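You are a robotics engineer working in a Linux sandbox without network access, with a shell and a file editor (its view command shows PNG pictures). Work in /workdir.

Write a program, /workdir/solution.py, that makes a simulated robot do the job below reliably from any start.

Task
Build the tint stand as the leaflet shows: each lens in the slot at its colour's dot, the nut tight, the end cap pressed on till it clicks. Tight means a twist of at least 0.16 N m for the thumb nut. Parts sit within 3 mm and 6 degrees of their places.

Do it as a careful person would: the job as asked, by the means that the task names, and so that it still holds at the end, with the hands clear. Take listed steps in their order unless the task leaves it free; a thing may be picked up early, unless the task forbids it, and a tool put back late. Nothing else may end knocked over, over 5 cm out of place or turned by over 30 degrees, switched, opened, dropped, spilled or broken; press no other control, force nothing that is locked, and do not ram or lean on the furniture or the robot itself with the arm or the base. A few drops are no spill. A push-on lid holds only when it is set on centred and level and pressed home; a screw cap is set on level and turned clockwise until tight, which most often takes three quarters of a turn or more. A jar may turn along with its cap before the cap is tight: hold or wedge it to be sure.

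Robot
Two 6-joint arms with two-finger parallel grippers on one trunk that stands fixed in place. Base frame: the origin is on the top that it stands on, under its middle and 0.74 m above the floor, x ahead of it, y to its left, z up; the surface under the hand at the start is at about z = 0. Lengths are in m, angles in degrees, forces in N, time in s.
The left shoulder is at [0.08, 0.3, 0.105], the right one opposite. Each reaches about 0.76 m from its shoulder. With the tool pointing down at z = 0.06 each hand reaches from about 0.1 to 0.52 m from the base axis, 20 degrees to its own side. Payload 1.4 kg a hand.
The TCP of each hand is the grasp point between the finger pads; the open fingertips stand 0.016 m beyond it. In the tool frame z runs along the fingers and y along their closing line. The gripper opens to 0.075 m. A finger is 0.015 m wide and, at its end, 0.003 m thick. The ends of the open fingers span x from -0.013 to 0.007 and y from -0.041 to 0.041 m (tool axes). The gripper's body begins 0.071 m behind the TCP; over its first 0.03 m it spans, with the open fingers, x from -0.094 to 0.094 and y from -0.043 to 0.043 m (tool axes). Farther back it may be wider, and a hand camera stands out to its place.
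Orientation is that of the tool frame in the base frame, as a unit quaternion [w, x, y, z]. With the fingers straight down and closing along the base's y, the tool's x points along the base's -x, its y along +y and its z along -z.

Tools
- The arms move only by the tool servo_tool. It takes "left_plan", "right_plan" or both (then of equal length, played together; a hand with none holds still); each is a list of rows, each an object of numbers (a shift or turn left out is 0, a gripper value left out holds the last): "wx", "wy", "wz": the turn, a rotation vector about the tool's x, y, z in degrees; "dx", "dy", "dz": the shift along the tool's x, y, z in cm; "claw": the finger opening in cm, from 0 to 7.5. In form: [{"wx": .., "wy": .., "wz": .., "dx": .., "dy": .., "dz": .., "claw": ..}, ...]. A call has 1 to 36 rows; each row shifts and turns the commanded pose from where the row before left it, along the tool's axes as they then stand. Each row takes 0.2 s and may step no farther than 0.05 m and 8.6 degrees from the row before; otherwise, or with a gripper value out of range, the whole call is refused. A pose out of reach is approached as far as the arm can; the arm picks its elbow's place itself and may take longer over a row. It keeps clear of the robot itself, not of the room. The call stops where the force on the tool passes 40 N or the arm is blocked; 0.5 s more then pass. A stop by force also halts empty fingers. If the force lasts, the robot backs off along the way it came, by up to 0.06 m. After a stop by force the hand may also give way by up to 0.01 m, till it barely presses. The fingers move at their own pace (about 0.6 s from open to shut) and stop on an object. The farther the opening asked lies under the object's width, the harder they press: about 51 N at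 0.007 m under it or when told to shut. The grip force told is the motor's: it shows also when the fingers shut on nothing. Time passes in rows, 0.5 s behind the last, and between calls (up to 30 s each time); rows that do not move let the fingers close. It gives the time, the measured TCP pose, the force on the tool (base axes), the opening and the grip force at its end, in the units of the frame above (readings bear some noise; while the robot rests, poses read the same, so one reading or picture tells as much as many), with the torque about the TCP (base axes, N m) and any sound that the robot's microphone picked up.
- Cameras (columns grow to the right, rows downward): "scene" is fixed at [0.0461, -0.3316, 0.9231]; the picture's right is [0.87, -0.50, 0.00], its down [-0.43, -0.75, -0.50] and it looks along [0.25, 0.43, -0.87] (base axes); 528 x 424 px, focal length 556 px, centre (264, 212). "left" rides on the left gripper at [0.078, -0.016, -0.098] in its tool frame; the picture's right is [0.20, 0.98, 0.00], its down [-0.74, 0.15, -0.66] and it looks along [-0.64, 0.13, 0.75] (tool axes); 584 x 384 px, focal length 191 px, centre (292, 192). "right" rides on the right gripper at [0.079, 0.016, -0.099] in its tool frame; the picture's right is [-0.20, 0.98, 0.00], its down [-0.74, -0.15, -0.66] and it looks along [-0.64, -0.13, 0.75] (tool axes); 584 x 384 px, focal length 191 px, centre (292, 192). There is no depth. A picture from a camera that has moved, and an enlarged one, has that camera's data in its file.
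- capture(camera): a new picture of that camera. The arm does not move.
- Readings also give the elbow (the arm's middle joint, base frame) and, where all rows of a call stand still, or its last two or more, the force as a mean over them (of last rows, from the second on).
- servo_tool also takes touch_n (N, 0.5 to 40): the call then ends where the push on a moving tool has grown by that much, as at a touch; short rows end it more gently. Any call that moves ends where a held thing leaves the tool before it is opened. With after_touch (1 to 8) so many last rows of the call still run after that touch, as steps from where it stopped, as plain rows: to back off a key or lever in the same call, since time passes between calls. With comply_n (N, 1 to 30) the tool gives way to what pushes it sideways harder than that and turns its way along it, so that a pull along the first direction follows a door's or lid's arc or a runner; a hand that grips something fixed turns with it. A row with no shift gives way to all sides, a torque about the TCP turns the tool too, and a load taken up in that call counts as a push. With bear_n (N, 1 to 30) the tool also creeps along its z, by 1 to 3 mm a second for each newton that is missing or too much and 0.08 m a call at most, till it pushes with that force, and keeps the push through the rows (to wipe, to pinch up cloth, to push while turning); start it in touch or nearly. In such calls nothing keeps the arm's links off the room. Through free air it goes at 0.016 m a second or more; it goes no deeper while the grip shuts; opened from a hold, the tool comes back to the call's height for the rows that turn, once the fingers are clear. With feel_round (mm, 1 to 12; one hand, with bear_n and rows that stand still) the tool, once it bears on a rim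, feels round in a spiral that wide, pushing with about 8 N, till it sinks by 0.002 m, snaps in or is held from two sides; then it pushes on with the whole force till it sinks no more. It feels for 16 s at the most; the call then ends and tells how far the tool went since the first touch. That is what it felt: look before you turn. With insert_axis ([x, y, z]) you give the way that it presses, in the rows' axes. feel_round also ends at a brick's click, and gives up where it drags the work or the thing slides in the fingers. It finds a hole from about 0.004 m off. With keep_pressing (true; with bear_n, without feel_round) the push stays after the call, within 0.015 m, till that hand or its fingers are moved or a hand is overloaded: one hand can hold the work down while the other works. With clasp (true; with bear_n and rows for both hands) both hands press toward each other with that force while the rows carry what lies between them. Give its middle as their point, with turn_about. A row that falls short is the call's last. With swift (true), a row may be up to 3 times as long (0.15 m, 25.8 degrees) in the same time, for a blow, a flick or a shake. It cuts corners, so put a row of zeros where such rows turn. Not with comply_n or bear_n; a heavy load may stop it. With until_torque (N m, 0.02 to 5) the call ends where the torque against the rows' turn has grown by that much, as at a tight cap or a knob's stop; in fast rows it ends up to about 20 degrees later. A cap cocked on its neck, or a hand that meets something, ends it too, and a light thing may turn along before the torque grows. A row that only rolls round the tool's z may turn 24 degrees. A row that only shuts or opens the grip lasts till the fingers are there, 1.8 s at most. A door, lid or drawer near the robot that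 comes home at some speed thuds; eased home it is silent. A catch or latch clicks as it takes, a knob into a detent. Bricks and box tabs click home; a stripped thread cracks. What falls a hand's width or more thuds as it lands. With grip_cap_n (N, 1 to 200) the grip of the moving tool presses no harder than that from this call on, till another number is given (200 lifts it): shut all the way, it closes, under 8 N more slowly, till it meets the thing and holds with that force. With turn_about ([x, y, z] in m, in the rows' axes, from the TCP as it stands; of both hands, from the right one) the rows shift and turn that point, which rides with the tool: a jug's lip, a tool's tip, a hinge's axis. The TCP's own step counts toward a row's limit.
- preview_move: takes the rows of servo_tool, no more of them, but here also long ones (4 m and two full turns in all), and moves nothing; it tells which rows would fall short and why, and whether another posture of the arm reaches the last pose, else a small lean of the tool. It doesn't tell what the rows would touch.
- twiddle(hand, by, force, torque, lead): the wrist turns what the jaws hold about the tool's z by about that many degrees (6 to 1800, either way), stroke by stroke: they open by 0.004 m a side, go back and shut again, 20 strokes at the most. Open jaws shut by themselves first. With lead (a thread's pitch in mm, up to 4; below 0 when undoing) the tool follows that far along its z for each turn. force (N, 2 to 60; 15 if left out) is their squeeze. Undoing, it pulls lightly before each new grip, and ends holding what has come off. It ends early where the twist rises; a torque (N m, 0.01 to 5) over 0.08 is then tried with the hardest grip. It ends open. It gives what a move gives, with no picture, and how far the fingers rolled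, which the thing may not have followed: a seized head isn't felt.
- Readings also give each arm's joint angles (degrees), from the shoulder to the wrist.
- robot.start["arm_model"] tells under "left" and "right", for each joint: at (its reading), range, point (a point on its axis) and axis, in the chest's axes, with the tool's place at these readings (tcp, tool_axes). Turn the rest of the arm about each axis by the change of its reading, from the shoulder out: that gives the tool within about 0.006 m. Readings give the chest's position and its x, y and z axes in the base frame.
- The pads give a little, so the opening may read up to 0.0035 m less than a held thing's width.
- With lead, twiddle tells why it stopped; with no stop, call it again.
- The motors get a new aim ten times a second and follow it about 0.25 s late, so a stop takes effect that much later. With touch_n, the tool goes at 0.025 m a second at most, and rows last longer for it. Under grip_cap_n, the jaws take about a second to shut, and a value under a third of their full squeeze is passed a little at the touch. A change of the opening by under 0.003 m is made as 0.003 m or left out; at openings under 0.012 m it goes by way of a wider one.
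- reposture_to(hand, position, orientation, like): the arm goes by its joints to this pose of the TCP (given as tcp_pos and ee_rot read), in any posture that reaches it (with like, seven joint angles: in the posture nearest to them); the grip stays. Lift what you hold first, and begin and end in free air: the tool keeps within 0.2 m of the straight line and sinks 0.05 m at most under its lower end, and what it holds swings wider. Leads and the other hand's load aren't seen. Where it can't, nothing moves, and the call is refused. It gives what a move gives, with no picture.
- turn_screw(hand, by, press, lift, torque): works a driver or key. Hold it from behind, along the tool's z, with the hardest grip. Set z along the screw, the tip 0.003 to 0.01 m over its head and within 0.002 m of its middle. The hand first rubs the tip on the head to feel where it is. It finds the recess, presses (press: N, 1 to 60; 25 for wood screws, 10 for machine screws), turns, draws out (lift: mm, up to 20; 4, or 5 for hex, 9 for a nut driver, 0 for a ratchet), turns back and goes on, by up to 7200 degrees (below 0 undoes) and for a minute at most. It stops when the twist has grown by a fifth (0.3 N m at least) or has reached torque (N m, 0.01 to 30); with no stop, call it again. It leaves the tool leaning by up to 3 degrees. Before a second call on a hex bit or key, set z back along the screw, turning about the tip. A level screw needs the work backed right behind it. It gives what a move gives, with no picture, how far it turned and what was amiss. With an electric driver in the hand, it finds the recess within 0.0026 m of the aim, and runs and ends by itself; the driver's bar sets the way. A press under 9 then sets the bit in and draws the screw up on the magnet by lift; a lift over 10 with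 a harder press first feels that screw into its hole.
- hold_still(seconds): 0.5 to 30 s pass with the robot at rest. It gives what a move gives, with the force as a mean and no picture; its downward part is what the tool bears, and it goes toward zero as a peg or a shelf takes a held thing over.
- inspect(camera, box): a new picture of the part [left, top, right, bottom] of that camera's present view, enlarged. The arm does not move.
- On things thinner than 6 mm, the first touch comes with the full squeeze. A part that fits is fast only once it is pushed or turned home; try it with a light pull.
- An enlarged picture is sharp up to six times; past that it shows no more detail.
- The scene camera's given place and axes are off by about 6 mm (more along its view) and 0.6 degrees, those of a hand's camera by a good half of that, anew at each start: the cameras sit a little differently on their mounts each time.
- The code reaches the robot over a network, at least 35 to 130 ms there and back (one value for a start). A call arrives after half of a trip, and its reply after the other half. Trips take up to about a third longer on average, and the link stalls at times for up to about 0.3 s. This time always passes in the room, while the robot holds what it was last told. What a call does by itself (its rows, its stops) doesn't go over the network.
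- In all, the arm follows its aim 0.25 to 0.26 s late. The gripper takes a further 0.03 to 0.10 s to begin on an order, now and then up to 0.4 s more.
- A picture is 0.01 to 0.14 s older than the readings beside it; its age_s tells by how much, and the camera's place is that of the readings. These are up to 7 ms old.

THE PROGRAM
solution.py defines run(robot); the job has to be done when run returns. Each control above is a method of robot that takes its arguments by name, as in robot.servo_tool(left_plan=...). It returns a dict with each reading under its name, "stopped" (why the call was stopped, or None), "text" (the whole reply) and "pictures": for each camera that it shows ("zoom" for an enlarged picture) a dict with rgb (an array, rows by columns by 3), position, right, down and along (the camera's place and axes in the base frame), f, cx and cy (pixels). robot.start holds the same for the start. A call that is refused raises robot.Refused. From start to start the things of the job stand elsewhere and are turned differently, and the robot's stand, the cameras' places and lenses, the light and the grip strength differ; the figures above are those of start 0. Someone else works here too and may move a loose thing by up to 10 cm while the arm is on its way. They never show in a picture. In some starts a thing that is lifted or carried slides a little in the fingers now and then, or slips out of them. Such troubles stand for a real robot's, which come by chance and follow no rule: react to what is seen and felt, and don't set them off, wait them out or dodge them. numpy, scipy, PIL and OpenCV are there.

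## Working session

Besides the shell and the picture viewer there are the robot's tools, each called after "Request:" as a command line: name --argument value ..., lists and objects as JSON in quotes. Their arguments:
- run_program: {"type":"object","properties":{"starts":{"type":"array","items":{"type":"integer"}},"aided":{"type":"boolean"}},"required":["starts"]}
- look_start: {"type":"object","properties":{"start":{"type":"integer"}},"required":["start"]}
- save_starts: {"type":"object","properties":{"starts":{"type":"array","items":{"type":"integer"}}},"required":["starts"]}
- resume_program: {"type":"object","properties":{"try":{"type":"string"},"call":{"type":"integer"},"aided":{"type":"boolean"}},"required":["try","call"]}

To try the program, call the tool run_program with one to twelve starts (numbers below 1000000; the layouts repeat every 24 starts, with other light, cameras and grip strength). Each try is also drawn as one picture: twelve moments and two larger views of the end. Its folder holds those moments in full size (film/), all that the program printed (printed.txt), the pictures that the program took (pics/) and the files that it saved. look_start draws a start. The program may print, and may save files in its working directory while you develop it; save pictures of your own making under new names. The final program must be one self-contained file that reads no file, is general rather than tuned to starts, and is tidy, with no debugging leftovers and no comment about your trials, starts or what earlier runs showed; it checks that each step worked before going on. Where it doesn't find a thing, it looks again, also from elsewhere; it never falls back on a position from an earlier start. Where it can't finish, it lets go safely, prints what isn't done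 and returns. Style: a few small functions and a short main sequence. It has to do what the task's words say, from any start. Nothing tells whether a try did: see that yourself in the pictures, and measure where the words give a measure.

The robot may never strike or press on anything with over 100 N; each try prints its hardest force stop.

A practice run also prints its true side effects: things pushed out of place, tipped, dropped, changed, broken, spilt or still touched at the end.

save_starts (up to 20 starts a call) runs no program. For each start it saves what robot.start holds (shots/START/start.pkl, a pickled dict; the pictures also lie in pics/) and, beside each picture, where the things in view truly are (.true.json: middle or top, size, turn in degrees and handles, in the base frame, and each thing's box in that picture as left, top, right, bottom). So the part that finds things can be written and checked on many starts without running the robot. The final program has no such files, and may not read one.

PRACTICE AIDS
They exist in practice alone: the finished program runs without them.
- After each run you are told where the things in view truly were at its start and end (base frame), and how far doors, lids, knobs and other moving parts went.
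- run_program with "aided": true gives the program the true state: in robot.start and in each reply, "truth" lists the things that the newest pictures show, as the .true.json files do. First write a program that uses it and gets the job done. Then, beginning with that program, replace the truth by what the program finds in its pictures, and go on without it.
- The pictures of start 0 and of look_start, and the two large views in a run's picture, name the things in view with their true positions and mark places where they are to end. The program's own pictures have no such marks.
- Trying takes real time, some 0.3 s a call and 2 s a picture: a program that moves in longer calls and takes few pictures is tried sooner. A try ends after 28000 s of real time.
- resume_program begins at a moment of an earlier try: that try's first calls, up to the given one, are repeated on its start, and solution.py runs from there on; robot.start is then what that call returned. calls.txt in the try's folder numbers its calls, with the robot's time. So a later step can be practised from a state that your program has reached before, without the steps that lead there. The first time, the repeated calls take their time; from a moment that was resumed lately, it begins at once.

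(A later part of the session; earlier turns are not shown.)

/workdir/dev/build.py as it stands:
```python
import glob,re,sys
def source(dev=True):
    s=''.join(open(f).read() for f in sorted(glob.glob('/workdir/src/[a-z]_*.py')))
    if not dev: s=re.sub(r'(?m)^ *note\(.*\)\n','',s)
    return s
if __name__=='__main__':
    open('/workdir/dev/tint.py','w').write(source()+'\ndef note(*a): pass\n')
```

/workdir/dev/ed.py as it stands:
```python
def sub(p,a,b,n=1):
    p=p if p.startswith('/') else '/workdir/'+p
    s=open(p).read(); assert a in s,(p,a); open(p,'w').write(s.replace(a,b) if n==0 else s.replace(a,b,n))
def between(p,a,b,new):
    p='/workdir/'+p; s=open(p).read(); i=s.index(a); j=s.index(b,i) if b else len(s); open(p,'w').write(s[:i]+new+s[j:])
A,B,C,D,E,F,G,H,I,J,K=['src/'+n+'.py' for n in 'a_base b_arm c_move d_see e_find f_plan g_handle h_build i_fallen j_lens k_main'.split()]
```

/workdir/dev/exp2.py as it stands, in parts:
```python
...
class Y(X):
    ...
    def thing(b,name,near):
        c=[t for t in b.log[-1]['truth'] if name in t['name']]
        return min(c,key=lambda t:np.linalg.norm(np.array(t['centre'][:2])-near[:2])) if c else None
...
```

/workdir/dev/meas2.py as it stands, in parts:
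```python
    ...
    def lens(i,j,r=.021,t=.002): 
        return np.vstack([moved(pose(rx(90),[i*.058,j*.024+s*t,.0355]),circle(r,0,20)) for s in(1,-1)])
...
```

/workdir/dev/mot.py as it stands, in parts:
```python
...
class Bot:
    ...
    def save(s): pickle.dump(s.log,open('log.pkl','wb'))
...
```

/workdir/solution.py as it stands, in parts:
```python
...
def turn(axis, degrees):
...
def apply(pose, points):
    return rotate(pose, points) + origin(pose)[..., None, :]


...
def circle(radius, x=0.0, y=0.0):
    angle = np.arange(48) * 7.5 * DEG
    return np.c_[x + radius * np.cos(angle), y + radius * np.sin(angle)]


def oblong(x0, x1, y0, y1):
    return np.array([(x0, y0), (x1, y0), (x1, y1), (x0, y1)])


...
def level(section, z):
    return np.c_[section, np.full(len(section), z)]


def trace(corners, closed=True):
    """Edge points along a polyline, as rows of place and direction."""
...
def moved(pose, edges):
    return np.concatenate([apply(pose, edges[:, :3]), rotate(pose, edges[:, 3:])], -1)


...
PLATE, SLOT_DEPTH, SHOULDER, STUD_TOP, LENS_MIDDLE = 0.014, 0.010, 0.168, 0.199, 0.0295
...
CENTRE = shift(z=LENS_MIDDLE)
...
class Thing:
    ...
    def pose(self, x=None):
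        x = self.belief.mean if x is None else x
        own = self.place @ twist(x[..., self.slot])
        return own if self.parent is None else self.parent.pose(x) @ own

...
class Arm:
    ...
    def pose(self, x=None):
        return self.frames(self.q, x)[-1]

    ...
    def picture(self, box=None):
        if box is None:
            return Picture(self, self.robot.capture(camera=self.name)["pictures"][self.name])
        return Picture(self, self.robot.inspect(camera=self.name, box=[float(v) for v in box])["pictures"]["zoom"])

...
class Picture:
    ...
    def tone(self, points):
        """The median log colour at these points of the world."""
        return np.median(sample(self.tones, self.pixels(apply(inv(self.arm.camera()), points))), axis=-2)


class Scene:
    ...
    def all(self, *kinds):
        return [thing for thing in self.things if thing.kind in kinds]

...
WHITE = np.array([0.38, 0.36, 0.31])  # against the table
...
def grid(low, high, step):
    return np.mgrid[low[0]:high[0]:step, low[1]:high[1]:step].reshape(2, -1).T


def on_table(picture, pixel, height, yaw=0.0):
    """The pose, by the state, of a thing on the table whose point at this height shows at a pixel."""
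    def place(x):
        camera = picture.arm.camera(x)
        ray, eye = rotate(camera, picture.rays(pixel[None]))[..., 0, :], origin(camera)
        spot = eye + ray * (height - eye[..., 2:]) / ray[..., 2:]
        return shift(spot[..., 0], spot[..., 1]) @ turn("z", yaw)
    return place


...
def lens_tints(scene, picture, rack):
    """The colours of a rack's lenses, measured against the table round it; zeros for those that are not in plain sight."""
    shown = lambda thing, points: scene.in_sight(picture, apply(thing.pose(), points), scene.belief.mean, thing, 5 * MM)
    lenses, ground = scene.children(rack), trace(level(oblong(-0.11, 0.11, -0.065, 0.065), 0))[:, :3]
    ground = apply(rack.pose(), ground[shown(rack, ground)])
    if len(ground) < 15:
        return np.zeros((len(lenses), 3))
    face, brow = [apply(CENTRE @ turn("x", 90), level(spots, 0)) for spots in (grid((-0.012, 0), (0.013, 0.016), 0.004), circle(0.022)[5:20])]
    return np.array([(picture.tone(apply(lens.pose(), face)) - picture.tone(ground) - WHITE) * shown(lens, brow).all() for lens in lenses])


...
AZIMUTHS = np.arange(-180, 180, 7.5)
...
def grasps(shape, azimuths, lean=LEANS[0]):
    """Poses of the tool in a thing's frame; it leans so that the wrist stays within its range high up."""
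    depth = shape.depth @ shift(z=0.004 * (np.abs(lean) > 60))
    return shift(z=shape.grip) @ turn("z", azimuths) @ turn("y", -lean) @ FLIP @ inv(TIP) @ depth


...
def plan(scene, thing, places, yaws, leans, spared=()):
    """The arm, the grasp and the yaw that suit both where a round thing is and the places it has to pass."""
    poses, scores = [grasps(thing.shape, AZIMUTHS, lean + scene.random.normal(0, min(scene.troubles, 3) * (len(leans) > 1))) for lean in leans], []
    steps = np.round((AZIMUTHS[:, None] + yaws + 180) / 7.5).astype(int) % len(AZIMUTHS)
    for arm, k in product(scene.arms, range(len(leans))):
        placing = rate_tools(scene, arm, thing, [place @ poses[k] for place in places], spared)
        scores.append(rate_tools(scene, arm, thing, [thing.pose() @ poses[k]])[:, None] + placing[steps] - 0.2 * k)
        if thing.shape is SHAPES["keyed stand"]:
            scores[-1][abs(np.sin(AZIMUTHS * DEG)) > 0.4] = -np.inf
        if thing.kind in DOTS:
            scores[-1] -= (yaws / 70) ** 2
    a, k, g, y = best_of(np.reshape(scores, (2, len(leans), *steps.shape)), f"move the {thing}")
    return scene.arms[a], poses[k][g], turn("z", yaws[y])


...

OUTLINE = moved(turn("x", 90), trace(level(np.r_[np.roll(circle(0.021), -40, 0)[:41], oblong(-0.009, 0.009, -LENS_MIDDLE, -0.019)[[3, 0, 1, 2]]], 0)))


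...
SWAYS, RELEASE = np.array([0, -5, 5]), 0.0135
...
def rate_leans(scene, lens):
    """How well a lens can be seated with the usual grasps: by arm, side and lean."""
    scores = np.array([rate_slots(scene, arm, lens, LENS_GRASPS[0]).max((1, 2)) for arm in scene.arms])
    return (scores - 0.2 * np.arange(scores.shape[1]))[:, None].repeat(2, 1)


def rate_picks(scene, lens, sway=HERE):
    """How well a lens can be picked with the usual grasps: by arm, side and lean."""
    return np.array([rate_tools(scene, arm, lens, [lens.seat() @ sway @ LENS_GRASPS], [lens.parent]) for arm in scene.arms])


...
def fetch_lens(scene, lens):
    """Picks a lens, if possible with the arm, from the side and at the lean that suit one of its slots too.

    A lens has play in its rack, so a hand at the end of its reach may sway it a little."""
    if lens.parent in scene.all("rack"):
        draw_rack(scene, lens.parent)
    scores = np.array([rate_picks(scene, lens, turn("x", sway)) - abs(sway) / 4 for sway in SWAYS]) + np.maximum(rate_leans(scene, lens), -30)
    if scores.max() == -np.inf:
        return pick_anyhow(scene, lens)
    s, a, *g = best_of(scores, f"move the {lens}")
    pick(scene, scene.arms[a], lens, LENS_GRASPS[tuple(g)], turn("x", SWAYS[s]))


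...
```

```bash
cd /workdir && cat > /tmp/e5.py <<'EOF'
import sys; sys.path.insert(0, "dev")
from ed import *
sub(E, '''    face, brow = [apply(CENTRE @ turn("x", 90), level(spots, 0)) for spots in (grid((-0.012, 0), (0.013, 0.016), 0.004), circle(0.022)[5:20])]
    return np.array([(picture.tone(apply(lens.pose(), face)) - picture.tone(ground) - WHITE) * shown(lens, brow).all() for lens in lenses])
''', '''    white = picture.tone(ground) + WHITE
    return np.array([(picture.tone(apply(lens.pose(), FACE)) - white) * shown(lens, BROW).all() for lens in lenses])
''')
sub(E, '''def on_table(''', '''FACE = apply(CENTRE @ turn("x", 90), level(grid((-0.012, 0), (0.013, 0.016), 0.004), 0))
BROW = apply(CENTRE @ turn("x", 90), level(circle(0.022)[5:20], 0))


def on_table(''')
sub(G, '''    poses, scores = [grasps(thing.shape, AZIMUTHS, lean + scene.random.normal(0, min(scene.troubles, 3) * (len(leans) > 1))) for lean in leans], []
''', '''    jitter = min(scene.troubles, 3) * (len(leans) > 1)
    poses, scores = [grasps(thing.shape, AZIMUTHS, lean + scene.random.normal(0, jitter)) for lean in leans], []
''')
sub(I, '''OUTLINE = moved(turn("x", 90), trace(level(np.r_[np.roll(circle(0.021), -40, 0)[:41], oblong(-0.009, 0.009, -LENS_MIDDLE, -0.019)[[3, 0, 1, 2]]], 0)))
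''', '''TAB = oblong(-0.009, 0.009, -LENS_MIDDLE, -0.019)[[3, 0, 1, 2]]
OUTLINE = moved(turn("x", 90), trace(level(np.r_[np.roll(circle(0.021), -40, 0)[:41], TAB], 0)))
''')
sub(J, '''    scores = np.array([rate_picks(scene, lens, turn("x", sway)) - abs(sway) / 4 for sway in SWAYS]) + np.maximum(rate_leans(scene, lens), -30)
''', '''    picks = np.array([rate_picks(scene, lens, turn("x", sway)) - abs(sway) / 4 for sway in SWAYS])
    scores = picks + np.maximum(rate_leans(scene, lens), -30)
''')
EOF
python3 /tmp/e5.py; python3 dev/build.py; python3 dev/mk.py final; python3 dev/lint.py; grep -n "^TAB\|^FACE\|^BROW" solution.py; (python3 dev/dry.py 7 | head -1 > /tmp/d1.txt &) ; python3 dev/tints5.py | grep -c True; cat /tmp/d1.txt; rm -rf src_063; cp -r src src_063; cp solution.py /tmp/final_063.py; tail -62 solution.py
```

```text
unused globals ['run']
unused attrs set()
unused function run
265:TABLE = block(-0.1, 0.9, -0.9, 0.9, -0.05, 0)
848:FACE = apply(CENTRE @ turn("x", 90), level(grid((-0.012, 0), (0.013, 0.016), 0.004), 0))
849:BROW = apply(CENTRE @ turn("x", 90), level(circle(0.022)[5:20], 0))
1677:TAB = oblong(-0.009, 0.009, -LENS_MIDDLE, -0.019)[[3, 0, 1, 2]]
30
7 ok 29s rows 905s
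        if part.kind != "lens" and over_spindle(scene, part.lost_at):
            scene.belief.put(part, stand, shift(z=ON_STUD.get(part.kind) or seat_of(scene, part)), spread(0.3, 2, 1, 3))
            if not look_twice(scene, part)[0]:
                part.lose()


def clear_hands(scene, keep=()):
    """Sets down what the hands hold, unless it is of a kind to keep, and parks the arms, as far as that works."""
    for arm in scene.arms:
        with suppress(Trouble):
            withdraw(scene, arm)
            if arm.held and not (arm.held.kind in keep and any(look_twice(scene, arm.held))):
                put_aside(scene, arm)
    for arm in scene.arms:
        with suppress(Trouble):
            park(scene, arm)


def recover(scene):
    """Frees the hands and finds again what has been lost."""
    clear_hands(scene, keep=["lens"])
    if any(arm.held and arm.empty() or arm.held is scene.stand for arm in scene.arms):
        raise Trouble("cannot free the hands")
    if scene.stand.shape is SHAPES["keyed stand"]:
        check_stand(scene)
    survey(scene)
    for lens in scene.all("lens"):
        if not lens.known():
            find_lens(scene, lens)


def get_ready(scene):
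    wake(scene)
    survey(scene, thorough=True)
    name_lenses(scene)


def persist(scene, step, *parts):
    """Tries a step, and again after tidying up, a few times."""
    for scene.troubles in range(12):
        try:
            if scene.troubles:
                recover(scene)
            return step(scene, *parts)
        except Trouble as trouble:
            print(f"Setback: {trouble}.")
            reason = trouble
    raise Trouble(reason)


def run(robot):
    scene, done = Scene(robot), []
    try:
        persist(scene, get_ready)
        for step, name in LEAFLET:
            part = next(thing for thing in scene.things if name in (thing.kind, thing.colour) and thing not in done)
            persist(scene, step, part)
            done.append(part)
        print("The tint stand is built.")
    except Trouble as trouble:
        clear_hands(scene)
        print(f"Stopped: {trouble}. Not done: {', '.join(name for _, name in LEAFLET[len(done):])}.")
Exception ignored on flushing sys.stdout:
BrokenPipeError: [Errno 32] Broken pipe
```

Request:
run_program --starts '[79,80,81,82,83,60,61,62,63,64]'

```text
start 79: the program ran to its end; ended at 2149 s after 1164 calls; force stops 0; side effects: none; picture: runs/063_start79/film.png
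truly, at the start (base frame, m): spindle base middle [0.217, -0.013, 0.1], turned 15.0 degrees; foot collar middle [0.438, -0.128, 0.007], turned 34.0 degrees; sample lens middle [0.441, -0.381, 0.031], turned -105.0 degrees; sample lens middle [0.418, 0.197, 0.031], turned -101.0 degrees; sample lens middle [0.409, -0.312, 0.031], turned -105.0 degrees; sample lens middle [0.476, 0.245, 0.031], turned -101.0 degrees; sample lens middle [0.471, -0.269, 0.031], turned -105.0 degrees; sample lens middle [0.44, 0.311, 0.031], turned -101.0 degrees; sample lens middle [0.394, -0.368, 0.031], turned -105.0 degrees; sample lens middle [0.487, 0.302, 0.031], turned -101.0 degrees; large tier middle [0.264, 0.174, 0.015], turned 86.0 degrees; sample lens middle [0.424, -0.256, 0.031], turned -105.0 degrees; sample lens middle [0.429, 0.254, 0.031], turned -101.0 degrees; sample lens middle [0.465, 0.188, 0.031], turned -101.0 degrees; sample lens middle [0.456, -0.325, 0.031], turned -105.0 degrees; small tier middle [0.285, -0.171, 0.015], turned -102.0 degrees
truly, at the end (base frame, m): spindle base middle [0.244, 0.011, 0.1], turned 82.0 degrees; foot collar middle [0.244, 0.012, 0.021], turned 69.0 degrees; sample lens middle [0.304, 0.005, 0.057], turned -96.0 degrees; sample lens middle [0.291, 0.049, 0.057], turned -51.0 degrees; sample lens middle [0.207, 0.058, 0.057], turned 39.0 degrees; sample lens middle [0.184, 0.017, 0.057], turned -95.0 degrees; sample lens middle [0.197, -0.027, 0.057], turned 127.0 degrees; sample lens middle [0.237, -0.049, 0.057], turned 174.0 degrees; sample lens middle [0.282, -0.036, 0.057], turned 39.0 degrees; large tier middle [0.244, 0.011, 0.043], turned 84.0 degrees; sample lens middle [0.275, 0.008, 0.115], turned -97.0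 degrees; sample lens middle [0.248, 0.042, 0.115], turned 173.0 degrees; sample lens middle [0.213, 0.015, 0.115], turned -97.0 degrees; sample lens middle [0.24, -0.02, 0.115], turned 173.0 degrees; small tier middle [0.244, 0.011, 0.101], turned 83.0 degrees; tier spacer middle [0.244, 0.011, 0.13], turned -163.0 degrees
Setback: the left arm was stopped: stopped in row 6 (left hand): the held thing left the tool; the commanded pose is now the measured one.
The tint stand is built.

start 80: the program ran to its end; ended at 2004 s after 1017 calls; force stops 0; side effects: none; picture: runs/063_start80/film.png
truly, at the start (base frame, m): spindle base middle [0.317, 0.211, 0.1], turned -124.0 degrees; foot collar middle [0.444, 0.258, 0.007], turned -138.0 degrees; sample lens middle [0.528, -0.069, 0.031], turned -77.0 degrees; sample lens middle [0.335, 0.481, 0.031], turned -115.0 degrees; sample lens middle [0.467, -0.023, 0.031], turned -77.0 degrees; sample lens middle [0.402, 0.513, 0.031], turned -115.0 degrees; sample lens middle [0.501, 0.044, 0.031], turned -77.0 degrees; sample lens middle [0.383, 0.586, 0.031], turned -115.0 degrees; sample lens middle [0.481, -0.08, 0.031], turned -77.0 degrees; sample lens middle [0.427, 0.566, 0.031], turned -115.0 degrees; large tier middle [0.159, 0.534, 0.015], turned 165.0 degrees; sample lens middle [0.454, 0.033, 0.031], turned -77.0 degrees; sample lens middle [0.359, 0.533, 0.031], turned -115.0 degrees; sample lens middle [0.378, 0.461, 0.031], turned -115.0 degrees; sample lens middle [0.514, -0.012, 0.031], turned -77.0 degrees; small tier middle [0.255, -0.008, 0.015], turned 79.0 degrees
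truly, at the end (base frame, m): spindle base middle [0.248, 0.016, 0.1], turned -175.0 degrees; foot collar middle [0.248, 0.015, 0.021], turned 173.0 degrees; sample lens middle [0.202, 0.055, 0.057], turned 48.0 degrees; sample lens middle [0.19, 0.011, 0.057], turned -86.0 degrees; sample lens middle [0.209, -0.03, 0.057], turned 140.0 degrees; sample lens middle [0.253, -0.044, 0.057], turned 4.0 degrees; sample lens middle [0.293, -0.023, 0.057], turned 49.0 degrees; sample lens middle [0.307, 0.02, 0.057], turned -87.0 degrees; sample lens middle [0.286, 0.061, 0.057], turned 139.0 degrees; large tier middle [0.248, 0.016, 0.043], turned -176.0 degrees; sample lens middle [0.25, -0.017, 0.115], turned 3.0 degrees; sample lens middle [0.279, 0.017, 0.115], turned 93.0 degrees; sample lens middle [0.246, 0.047, 0.115], turned -176.0 degrees; sample lens middle [0.217, 0.015, 0.115], turned -88.0 degrees; small tier middle [0.248, 0.016, 0.101], turned -177.0 degrees; tier spacer middle [0.249, 0.016, 0.13], turned -39.0 degrees
Setback: missed the red lens.
The tint stand is built.

start 81: the program ran to its end; ended at 2527 s after 1336 calls; force stops 0; side effects: none; picture: runs/063_start81/film.png
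truly, at the start (base frame, m): spindle base middle [0.442, -0.181, 0.1], turned -167.0 degrees; foot collar middle [0.61, -0.396, 0.007], turned 126.0 degrees; sample lens middle [0.438, -0.439, 0.031], turned -89.0 degrees; sample lens middle [0.393, 0.162, 0.031], turned -90.0 degrees; sample lens middle [0.389, -0.382, 0.031], turned -89.0 degrees; sample lens middle [0.441, 0.221, 0.031], turned -90.0 degrees; sample lens middle [0.436, -0.323, 0.031], turned -89.0 degrees; sample lens middle [0.393, 0.278, 0.031], turned -90.0 degrees; sample lens middle [0.39, -0.44, 0.031], turned -89.0 degrees; sample lens middle [0.441, 0.279, 0.031], turned -90.0 degrees; large tier middle [0.252, 0.135, 0.015], turned -68.0 degrees; sample lens middle [0.388, -0.324, 0.031], turned -89.0 degrees; sample lens middle [0.393, 0.22, 0.031], turned -90.0 degrees; sample lens middle [0.441, 0.163, 0.031], turned -90.0 degrees; sample lens middle [0.437, -0.381, 0.031], turned -89.0 degrees; small tier middle [0.163, -0.091, 0.015], turned -62.0 degrees
truly, at the end (base frame, m): spindle base middle [0.206, -0.034, 0.1], turned -119.0 degrees; sample lens middle [0.154, -0.003, 0.057], turned 59.0 degrees; sample lens middle [0.148, -0.049, 0.057], turned -76.0 degrees; sample lens middle [0.175, -0.085, 0.057], turned -30.0 degrees; sample lens middle [0.221, -0.094, 0.057], turned -166.0 degrees; sample lens middle [0.257, -0.064, 0.057], turned 59.0 degrees; sample lens middle [0.264, -0.019, 0.057], turned -75.0 degrees; large tier middle [0.206, -0.034, 0.043], turned -121.0 degrees; sample lens middle [0.234, -0.05, 0.115], turned 60.0 degrees; sample lens middle [0.221, -0.007, 0.115], turned -29.0 degrees; sample lens middle [0.179, -0.018, 0.115], turned -120.0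 degrees; sample lens middle [0.189, -0.062, 0.115], turned 150.0 degrees; small tier middle [0.206, -0.034, 0.101], turned -120.0 degrees; tier spacer middle [0.206, -0.034, 0.13], turned -54.0 degrees; name drum middle [0.206, -0.034, 0.157], turned -60.0 degrees; thumb nut middle [0.206, -0.034, 0.177], turned 173.0 degrees
Setback: cannot find the lens.
The tint stand is built.

start 82: the program ran to its end; ended at 2572 s after 1358 calls; force stops 0; side effects: none; picture: runs/063_start82/film.png
truly, at the start (base frame, m): spindle base middle [0.313, 0.17, 0.1], turned -77.0 degrees; foot collar middle [0.319, 0.042, 0.007], turned -128.0 degrees; sample lens middle [0.448, -0.183, 0.031], turned -93.0 degrees; sample lens middle [0.365, 0.336, 0.031], turned -92.0 degrees; sample lens middle [0.403, -0.123, 0.031], turned -93.0 degrees; sample lens middle [0.415, 0.393, 0.031], turned -92.0 degrees; sample lens middle [0.454, -0.067, 0.031], turned -93.0 degrees; sample lens middle [0.368, 0.452, 0.031], turned -92.0 degrees; sample lens middle [0.4, -0.181, 0.031], turned -93.0 degrees; sample lens middle [0.416, 0.451, 0.031], turned -92.0 degrees; large tier middle [0.142, 0.069, 0.015], turned 176.0 degrees; sample lens middle [0.406, -0.065, 0.031], turned -93.0 degrees; sample lens middle [0.367, 0.394, 0.031], turned -92.0 degrees; sample lens middle [0.413, 0.335, 0.031], turned -92.0 degrees; sample lens middle [0.451, -0.125, 0.031], turned -93.0 degrees; small tier middle [0.264, -0.104, 0.015], turned -137.0 degrees
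truly, at the end (base frame, m): spindle base middle [0.23, 0.0, 0.1], turned -90.0 degrees; sample lens middle [0.17, 0.001, 0.057], turned -90.0 degrees; sample lens middle [0.187, -0.042, 0.057], turned 136.0 degrees; sample lens middle [0.229, -0.06, 0.057], turned 179.0 degrees; sample lens middle [0.272, -0.043, 0.057], turned 45.0 degrees; sample lens middle [0.29, -0.001, 0.057], turned -91.0 degrees; sample lens middle [0.273, 0.042, 0.057], turned 135.0 degrees; sample lens middle [0.188, 0.043, 0.057], turned 44.0 degrees; large tier middle [0.23, 0.0, 0.043], turned -91.0 degrees; sample lens middle [0.261, -0.001, 0.115], turned -91.0 degrees; sample lens middle [0.231, 0.031, 0.115], turned -1.0 degrees; sample lens middle [0.199, 0.001, 0.115], turned 90.0 degrees; sample lens middle [0.229, -0.03, 0.115], turned 177.0 degrees; small tier middle [0.23, 0.001, 0.101], turned -92.0 degrees; tier spacer middle [0.23, 0.0, 0.13], turned -118.0 degrees; name drum middle [0.23, 0.0, 0.157], turned 116.0 degrees
Setback: the left arm was stopped: out of reach.
Setback: the stand is not where it was.
The tint stand is built.

start 83: the program ran to its end; ended at 1943 s after 1016 calls; force stops 0; side effects: none; picture: runs/063_start83/film.png
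truly, at the start (base frame, m): spindle base middle [0.198, -0.064, 0.1], turned 13.0 degrees; foot collar middle [0.562, -0.278, 0.007], turned 144.0 degrees; sample lens middle [0.447, -0.359, 0.031], turned -90.0 degrees; sample lens middle [0.422, 0.254, 0.031], turned -103.0 degrees; sample lens middle [0.399, -0.301, 0.031], turned -90.0 degrees; sample lens middle [0.482, 0.299, 0.031], turned -103.0 degrees; sample lens middle [0.447, -0.243, 0.031], turned -90.0 degrees; sample lens middle [0.449, 0.367, 0.031], turned -103.0 degrees; sample lens middle [0.399, -0.359, 0.031], turned -90.0 degrees; sample lens middle [0.496, 0.356, 0.031], turned -103.0 degrees; large tier middle [0.216, 0.155, 0.015], turned -27.0 degrees; sample lens middle [0.399, -0.243, 0.031], turned -90.0 degrees; sample lens middle [0.436, 0.31, 0.031], turned -103.0 degrees; sample lens middle [0.469, 0.243, 0.031], turned -103.0 degrees; sample lens middle [0.447, -0.301, 0.031], turned -90.0 degrees; small tier middle [0.23, -0.33, 0.015], turned -124.0 degrees
truly, at the end (base frame, m): spindle base middle [0.237, 0.0, 0.1], turned -6.0 degrees; foot collar middle [0.237, 0.0, 0.021], turned 128.0 degrees; sample lens middle [0.23, -0.059, 0.057], turned -7.0 degrees; sample lens middle [0.274, -0.046, 0.057], turned 41.0 degrees; sample lens middle [0.295, -0.006, 0.057], turned 84.0 degrees; sample lens middle [0.284, 0.038, 0.057], turned 130.0 degrees; sample lens middle [0.244, 0.062, 0.057], turned 174.0 degrees; sample lens middle [0.2, 0.048, 0.057], turned 38.0 degrees; sample lens middle [0.177, 0.007, 0.057], turned 85.0 degrees; sample lens middle [0.19, -0.037, 0.057], turned 128.0 degrees; large tier middle [0.237, 0.001, 0.043], turned -6.0 degrees; sample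 lens middle [0.24, 0.031, 0.115], turned 176.0 degrees; sample lens middle [0.268, -0.003, 0.115], turned 85.0 degrees; sample lens middle [0.234, -0.031, 0.115], turned 173.0 degrees; sample lens middle [0.206, 0.003, 0.115], turned -94.0 degrees; small tier middle [0.237, 0.0, 0.101], turned -5.0 degrees
The tint stand is built.

start 60: the program ran to its end; ended at 1724 s after 869 calls; force stops 0; side effects: none; picture: runs/063_start60/film.png
truly, at the start (base frame, m): spindle base middle [0.238, -0.004, 0.1], turned 91.0 degrees; foot collar middle [0.384, 0.012, 0.007], turned 126.0 degrees; sample lens middle [0.442, -0.278, 0.031], turned -66.0 degrees; sample lens middle [0.417, 0.228, 0.031], turned -94.0 degrees; sample lens middle [0.375, -0.244, 0.031], turned -66.0 degrees; sample lens middle [0.469, 0.282, 0.031], turned -94.0 degrees; sample lens middle [0.395, -0.171, 0.031], turned -66.0 degrees; sample lens middle [0.426, 0.343, 0.031], turned -94.0 degrees; sample lens middle [0.398, -0.297, 0.031], turned -66.0 degrees; sample lens middle [0.473, 0.34, 0.031], turned -94.0 degrees; large tier middle [0.213, 0.22, 0.015], turned -167.0 degrees; sample lens middle [0.351, -0.191, 0.031], turned -66.0 degrees; sample lens middle [0.421, 0.285, 0.031], turned -94.0 degrees; sample lens middle [0.465, 0.224, 0.031], turned -94.0 degrees; sample lens middle [0.419, -0.225, 0.031], turned -66.0 degrees; tier spacer middle [0.495, -0.196, 0.014], turned -171.0 degrees
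truly, at the end (base frame, m): spindle base middle [0.236, -0.005, 0.1], turned 94.0 degrees; sample lens middle [0.296, -0.001, 0.057], turned 93.0 degrees; sample lens middle [0.275, 0.04, 0.057], turned -41.0 degrees; sample lens middle [0.232, 0.055, 0.057], turned 5.0 degrees; sample lens middle [0.191, 0.035, 0.057], turned 47.0 degrees; sample lens middle [0.176, -0.009, 0.057], turned 94.0 degrees; sample lens middle [0.197, -0.05, 0.057], turned 139.0 degrees; sample lens middle [0.24, -0.065, 0.057], turned 4.0 degrees; sample lens middle [0.281, -0.044, 0.057], turned 51.0 degrees; large tier middle [0.236, -0.005, 0.043], turned 94.0 degrees; sample lens middle [0.205, -0.007, 0.115], turned -85.0 degrees; sample lens middle [0.234, 0.026, 0.115], turned 3.0 degrees; sample lens middle [0.267, -0.002, 0.115], turned -84.0 degrees; sample lens middle [0.239, -0.036, 0.115], turned 3.0 degrees; small tier middle [0.236, -0.005, 0.101], turned 94.0 degrees; tier spacer middle [0.235, -0.005, 0.13], turned -135.0 degrees
Setback: the drum is not where it was.
The tint stand is built.

start 61: the program ran to its end; ended at 2053 s after 1068 calls; force stops 0; side effects: none; picture: runs/063_start61/film.png
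truly, at the start (base frame, m): spindle base middle [0.307, -0.032, 0.1], turned -90.0 degrees; foot collar middle [0.202, -0.06, 0.007], turned -135.0 degrees; sample lens middle [0.443, -0.268, 0.031], turned -55.0 degrees; sample lens middle [0.388, 0.165, 0.031], turned -86.0 degrees; sample lens middle [0.371, -0.247, 0.031], turned -55.0 degrees; sample lens middle [0.432, 0.226, 0.031], turned -86.0 degrees; sample lens middle [0.377, -0.172, 0.031], turned -55.0 degrees; sample lens middle [0.38, 0.281, 0.031], turned -86.0 degrees; sample lens middle [0.404, -0.295, 0.031], turned -55.0 degrees; sample lens middle [0.428, 0.284, 0.031], turned -86.0 degrees; large tier middle [0.233, 0.161, 0.015], turned 148.0 degrees; sample lens middle [0.338, -0.2, 0.031], turned -55.0 degrees; sample lens middle [0.384, 0.223, 0.031], turned -86.0 degrees; sample lens middle [0.436, 0.168, 0.031], turned -86.0 degrees; sample lens middle [0.41, -0.22, 0.031], turned -55.0 degrees; small tier middle [0.202, -0.185, 0.015], turned -30.0 degrees
truly, at the end (base frame, m): spindle base middle [0.24, -0.002, 0.1], turned -96.0 degrees; sample lens middle [0.181, 0.006, 0.057], turned 84.0 degrees; sample lens middle [0.193, -0.038, 0.057], turned -52.0 degrees; sample lens middle [0.233, -0.061, 0.057], turned -7.0 degrees; sample lens middle [0.277, -0.048, 0.057], turned -140.0 degrees; sample lens middle [0.3, -0.009, 0.057], turned 81.0 degrees; sample lens middle [0.287, 0.036, 0.057], turned -50.0 degrees; sample lens middle [0.247, 0.056, 0.057], turned -7.0 degrees; sample lens middle [0.203, 0.046, 0.057], turned -142.0 degrees; large tier middle [0.24, -0.001, 0.043], turned -97.0 degrees; sample lens middle [0.27, -0.004, 0.115], turned 85.0 degrees; sample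 lens middle [0.242, 0.029, 0.115], turned -7.0 degrees; sample lens middle [0.209, 0.001, 0.115], turned -97.0 degrees; sample lens middle [0.236, -0.033, 0.115], turned 175.0 degrees; small tier middle [0.239, -0.002, 0.101], turned -95.0 degrees; tier spacer middle [0.24, -0.002, 0.13], turned 101.0 degrees
Setback: the right arm was stopped: stopped in row 6 (right hand): the held thing left the tool; the commanded pose is now the measured one.
The tint stand is built.

start 62: the program ran to its end; ended at 2020 s after 1056 calls; force stops 0; side effects: none; picture: runs/063_start62/film.png
truly, at the start (base frame, m): spindle base middle [0.285, -0.038, 0.1], turned -72.0 degrees; foot collar middle [0.334, -0.275, 0.007], turned 127.0 degrees; sample lens middle [0.48, -0.347, 0.031], turned -96.0 degrees; sample lens middle [0.508, 0.177, 0.031], turned -105.0 degrees; sample lens middle [0.438, -0.285, 0.031], turned -96.0 degrees; sample lens middle [0.569, 0.221, 0.031], turned -105.0 degrees; sample lens middle [0.492, -0.232, 0.031], turned -96.0 degrees; sample lens middle [0.537, 0.289, 0.031], turned -105.0 degrees; sample lens middle [0.433, -0.342, 0.031], turned -96.0 degrees; sample lens middle [0.583, 0.277, 0.031], turned -105.0 degrees; large tier middle [0.238, 0.184, 0.015], turned 1.0 degrees; sample lens middle [0.444, -0.227, 0.031], turned -96.0 degrees; sample lens middle [0.522, 0.233, 0.031], turned -105.0 degrees; sample lens middle [0.554, 0.165, 0.031], turned -105.0 degrees; sample lens middle [0.486, -0.29, 0.031], turned -96.0 degrees; small tier middle [0.379, -0.45, 0.015], turned 171.0 degrees
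truly, at the end (base frame, m): spindle base middle [0.236, 0.002, 0.1], turned -98.0 degrees; foot collar middle [0.236, 0.002, 0.021], turned 179.0 degrees; sample lens middle [0.178, 0.009, 0.057], turned 83.0 degrees; sample lens middle [0.189, -0.036, 0.057], turned 128.0 degrees; sample lens middle [0.229, -0.057, 0.057], turned 173.0 degrees; sample lens middle [0.273, -0.045, 0.057], turned 39.0 degrees; sample lens middle [0.296, -0.005, 0.057], turned -98.0 degrees; sample lens middle [0.283, 0.039, 0.057], turned 128.0 degrees; sample lens middle [0.199, 0.049, 0.057], turned 38.0 degrees; large tier middle [0.236, 0.002, 0.043], turned -97.0 degrees; sample lens middle [0.266, -0.001, 0.115], turned -96.0 degrees; sample lens middle [0.239, 0.033, 0.115], turned 176.0 degrees; sample lens middle [0.205, 0.005, 0.115], turned -98.0 degrees; sample lens middle [0.233, -0.029, 0.115], turned 176.0 degrees; small tier middle [0.236, 0.002, 0.101], turned -96.0 degrees; tier spacer middle [0.236, 0.002, 0.13], turned 170.0 degrees
Setback: the stand does not sit right in the hand.
Setback: the large tier is not where it was.
The tint stand is built.

start 63: the program ran to its end; ended at 2035 s after 1031 calls; force stops 0; side effects: none; picture: runs/063_start63/film.png
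truly, at the start (base frame, m): spindle base middle [0.263, 0.336, 0.1], turned 108.0 degrees; foot collar middle [0.472, 0.258, 0.007], turned -87.0 degrees; sample lens middle [0.387, -0.143, 0.031], turned -95.0 degrees; sample lens middle [0.437, 0.512, 0.031], turned -85.0 degrees; sample lens middle [0.344, -0.081, 0.031], turned -95.0 degrees; sample lens middle [0.48, 0.574, 0.031], turned -85.0 degrees; sample lens middle [0.397, -0.028, 0.031], turned -95.0 degrees; sample lens middle [0.427, 0.628, 0.031], turned -85.0 degrees; sample lens middle [0.339, -0.139, 0.031], turned -95.0 degrees; sample lens middle [0.475, 0.632, 0.031], turned -85.0 degrees; large tier middle [0.281, 0.579, 0.015], turned 149.0 degrees; sample lens middle [0.349, -0.024, 0.031], turned -95.0 degrees; sample lens middle [0.432, 0.57, 0.031], turned -85.0 degrees; sample lens middle [0.485, 0.516, 0.031], turned -85.0 degrees; sample lens middle [0.392, -0.086, 0.031], turned -95.0 degrees; small tier middle [0.121, 0.133, 0.015], turned -137.0 degrees
truly, at the end (base frame, m): spindle base middle [0.22, 0.006, 0.1], turned -6.0 degrees; sample lens middle [0.212, -0.053, 0.057], turned 174.0 degrees; sample lens middle [0.256, -0.041, 0.057], turned 40.0 degrees; sample lens middle [0.279, -0.002, 0.057], turned -99.0 degrees; sample lens middle [0.267, 0.043, 0.057], turned 128.0 degrees; sample lens middle [0.228, 0.066, 0.057], turned -8.0 degrees; sample lens middle [0.183, 0.054, 0.057], turned 37.0 degrees; sample lens middle [0.16, 0.014, 0.057], turned -98.0 degrees; sample lens middle [0.172, -0.03, 0.057], turned 128.0 degrees; large tier middle [0.22, 0.006, 0.043], turned -8.0 degrees; sample lens middle [0.225, 0.036, 0.115], turned -9.0 degrees; sample lens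 middle [0.251, 0.001, 0.115], turned 81.0 degrees; sample lens middle [0.216, -0.025, 0.115], turned 171.0 degrees; sample lens middle [0.189, 0.011, 0.115], turned -97.0 degrees; small tier middle [0.22, 0.006, 0.101], turned -9.0 degrees; tier spacer middle [0.22, 0.007, 0.13], turned 28.0 degrees
Setback: the drum is not where it was.
The tint stand is built.

start 64: the program ran to its end; ended at 1837 s after 954 calls; force stops 0; side effects: none; picture: runs/063_start64/film.png
truly, at the start (base frame, m): spindle base middle [0.329, 0.0, 0.1], turned -100.0 degrees; foot collar middle [0.365, 0.135, 0.007], turned 107.0 degrees; sample lens middle [0.445, -0.277, 0.031], turned -94.0 degrees; sample lens middle [0.434, 0.279, 0.031], turned -125.0 degrees; sample lens middle [0.401, -0.216, 0.031], turned -94.0 degrees; sample lens middle [0.506, 0.299, 0.031], turned -125.0 degrees; sample lens middle [0.452, -0.161, 0.031], turned -94.0 degrees; sample lens middle [0.5, 0.374, 0.031], turned -125.0 degrees; sample lens middle [0.397, -0.274, 0.031], turned -94.0 degrees; sample lens middle [0.539, 0.347, 0.031], turned -125.0 degrees; large tier middle [0.292, 0.278, 0.015], turned 18.0 degrees; sample lens middle [0.404, -0.159, 0.031], turned -94.0 degrees; sample lens middle [0.467, 0.326, 0.031], turned -125.0 degrees; sample lens middle [0.473, 0.251, 0.031], turned -125.0 degrees; sample lens middle [0.449, -0.219, 0.031], turned -94.0 degrees; small tier middle [0.214, -0.147, 0.015], turned -99.0 degrees
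truly, at the end (base frame, m): spindle base middle [0.23, 0.018, 0.1], turned -90.0 degrees; foot collar middle [0.231, 0.018, 0.021], turned 163.0 degrees; sample lens middle [0.171, 0.02, 0.057], turned -89.0 degrees; sample lens middle [0.187, -0.023, 0.057], turned 134.0 degrees; sample lens middle [0.229, -0.04, 0.057], turned 179.0 degrees; sample lens middle [0.272, -0.025, 0.057], turned 45.0 degrees; sample lens middle [0.292, 0.017, 0.057], turned -91.0 degrees; sample lens middle [0.275, 0.061, 0.057], turned 134.0 degrees; sample lens middle [0.232, 0.078, 0.057], turned 178.0 degrees; sample lens middle [0.189, 0.062, 0.057], turned 42.0 degrees; large tier middle [0.23, 0.018, 0.043], turned -91.0 degrees; sample lens middle [0.262, 0.017, 0.115], turned -92.0 degrees; sample lens middle [0.233, 0.049, 0.115], turned 177.0 degrees; sample lens middle [0.2, 0.02, 0.115], turned 86.0 degrees; sample lens middle [0.229, -0.013, 0.115], turned 177.0 degrees; small tier middle [0.231, 0.018, 0.101], turned -93.0 degrees
Setback: the collar is not where it was.
The tint stand is built.
```

```bash
cd /workdir; cmp solution.py /tmp/final_063.py && echo same; ls -d runs/063_*; ls runs/063_start79 runs/063_start79/film; ls runs/063_start79/pics | tail -5; tail -5 runs/063_start79/calls.txt | cut -c1-400; wc solution.py
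```

```text
same
runs/063_start60
runs/063_start61
runs/063_start62
runs/063_start63
runs/063_start64
runs/063_start79
runs/063_start80
runs/063_start81
runs/063_start82
runs/063_start83
runs/063_start79:
calls.txt
film
film.png
pics
printed.txt
solution.py

runs/063_start79/film:
00_0s.png
01_65s.png
02_128s.png
03_208s.png
04_326s.png
05_516s.png
06_712s.png
07_933s.png
08_1157s.png
09_1435s.png
10_1771s.png
11_2149s.png
996_zoom.png
998_zoom.json
998_zoom.png
999_zoom.json
999_zoom.png
1160 2144.8 s inspect
1161 2144.9 s inspect
1162 2149.0 s servo_tool
1163 2149.0 s inspect
1164 2149.2 s inspect
  2107  12510 101449 solution.py
```

View /workdir/runs/063_start79/film.png

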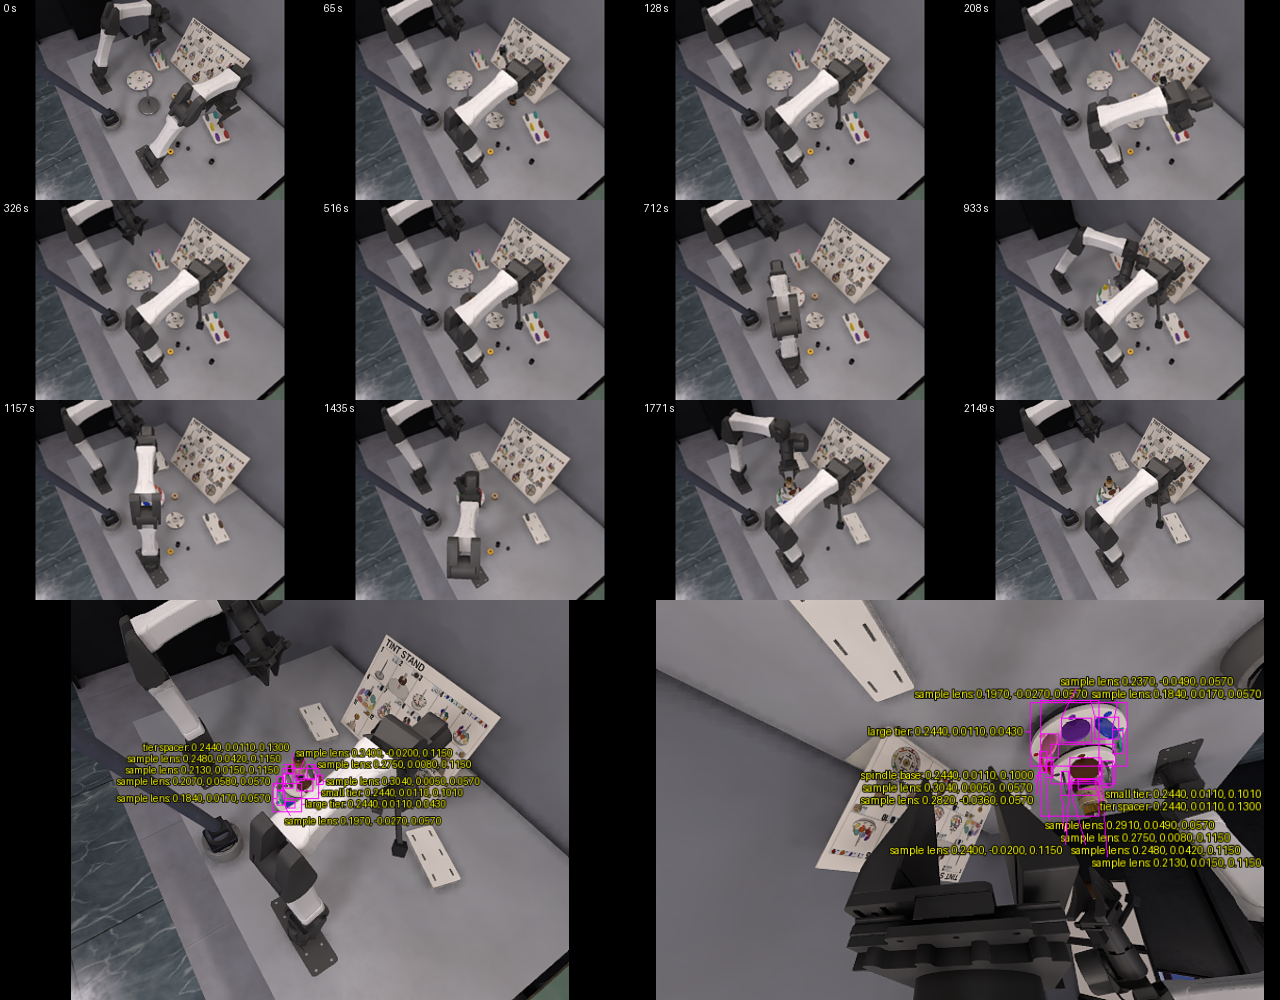

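View /workdir/runs/063_start81/film.png

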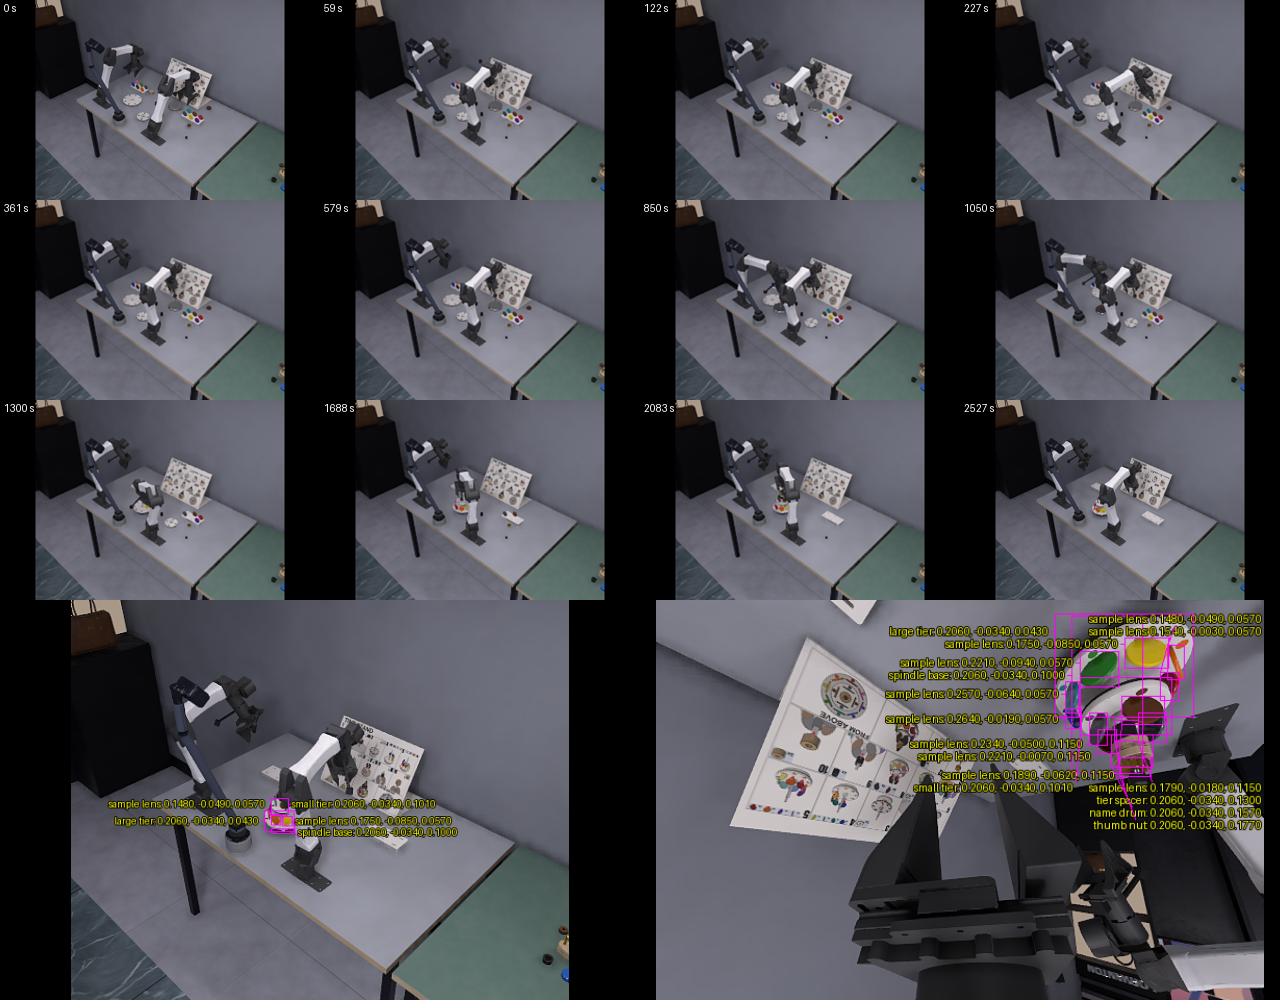

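```bash
cd /workdir; for s in 79 80 81 82 83 60 61 62 63 64; do echo "== $s"; cat runs/063_start$s/printed.txt | cut -c1-300; done; grep -n "^def run" -A70 solution.py
```

```text
== 79
Setback: the left arm was stopped: stopped in row 6 (left hand): the held thing left the tool; the commanded pose is now the measured one.
The tint stand is built.
== 80
Setback: missed the red lens.
The tint stand is built.
== 81
Setback: cannot find the lens.
The tint stand is built.
== 82
Setback: the left arm was stopped: out of reach.
Setback: the stand is not where it was.
The tint stand is built.
== 83
The tint stand is built.
== 60
Setback: the drum is not where it was.
The tint stand is built.
== 61
Setback: the right arm was stopped: stopped in row 6 (right hand): the held thing left the tool; the commanded pose is now the measured one.
The tint stand is built.
== 62
Setback: the stand does not sit right in the hand.
Setback: the large tier is not where it was.
The tint stand is built.
== 63
Setback: the drum is not where it was.
The tint stand is built.
== 64
Setback: the collar is not where it was.
The tint stand is built.
2096:def run(robot):
2097-    scene, done = Scene(robot), []
2098-    try:
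2099-        persist(scene, get_ready)
2100-        for step, name in LEAFLET:
2101-            part = next(thing for thing in scene.things if name in (thing.kind, thing.colour) and thing not in done)
2102-            persist(scene, step, part)
2103-            done.append(part)
2104-        print("The tint stand is built.")
2105-    except Trouble as trouble:
2106-        clear_hands(scene)
2107-        print(f"Stopped: {trouble}. Not done: {', '.join(name for _, name in LEAFLET[len(done):])}.")
```

```bash
cd /workdir; python3 - <<'E'
import glob,re,os
from PIL import Image, ImageDraw
S=[79,80,81,82,83,60,61,62,63,64]
W=Image.new('RGB',(1600,1200))
tiles=[]
for s in S:
    fs=sorted(glob.glob(f'runs/063_start{s}/pics/*.png'),key=lambda p:int(os.path.basename(p).split('_')[0]))
    print(s,[os.path.basename(f) for f in fs[-4:]],Image.open(fs[-1]).size)
    tiles.append((s,fs[-2:]))
W=Image.new('RGB',(5*320,4*300))
for i,(s,fs) in enumerate(tiles):
    for j,f in enumerate(fs):
        im=Image.open(f).convert('RGB'); im.thumbnail((320,300))
        W.paste(im,((i%5)*320,((i//5)*2+j)*300))
        ImageDraw.Draw(W).text(((i%5)*320+3,((i//5)*2+j)*300+3),str(s),fill=(255,255,0))
W.save('/tmp/end063.png')
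E
grep -n "^def press_cap" -B2 -A60 solution.py | head -150; grep -n "^LEAFLET" -A12 solution.py
```

```text
79 ['1226_zoom.png', '1227_zoom.png', '1229_zoom.png', '1230_zoom.png'] (584, 384)
80 ['1078_zoom.png', '1079_zoom.png', '1081_zoom.png', '1082_zoom.png'] (584, 384)
81 ['1401_zoom.png', '1402_zoom.png', '1404_zoom.png', '1405_zoom.png'] (584, 384)
82 ['1424_zoom.png', '1425_zoom.png', '1427_zoom.png', '1428_zoom.png'] (584, 384)
83 ['1076_zoom.png', '1077_zoom.png', '1079_zoom.png', '1080_zoom.png'] (584, 384)
60 ['926_zoom.png', '927_zoom.png', '929_zoom.png', '930_zoom.png'] (584, 384)
61 ['1130_zoom.png', '1131_zoom.png', '1133_zoom.png', '1134_zoom.png'] (584, 384)
62 ['1116_zoom.png', '1117_zoom.png', '1119_zoom.png', '1120_zoom.png'] (584, 384)
63 ['1091_zoom.png', '1092_zoom.png', '1094_zoom.png', '1095_zoom.png'] (584, 384)
64 ['1014_zoom.png', '1015_zoom.png', '1017_zoom.png', '1018_zoom.png'] (584, 384)
2011:LEAFLET = [(set_up_stand, "stand"), (thread, "collar"), (thread, "large tier"),
2012-           *[(seat_lens, colour) for colour in ("blue", "teal", "green", "yellow", "pink", "purple", "orange", "red")],
2013-           (thread, "spacer"), (thread, "small tier"),
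2014-           *[(seat_lens, colour) for colour in ("brown", "brown", "grey", "grey")],
2015-           (thread, "spacer"), (thread, "drum"), (screw_on, "nut"), (press_on, "cap")]
2016-
2017-
2018-def over_spindle(scene, point):
2019-    return scene.stand.known() and norm((point - origin(scene.stand.pose()))[:2]) < 0.015
2020-
2021-
2022-def withdraw(scene, arm):
2023-    """Takes a hand clear of whatever it was working on."""
```

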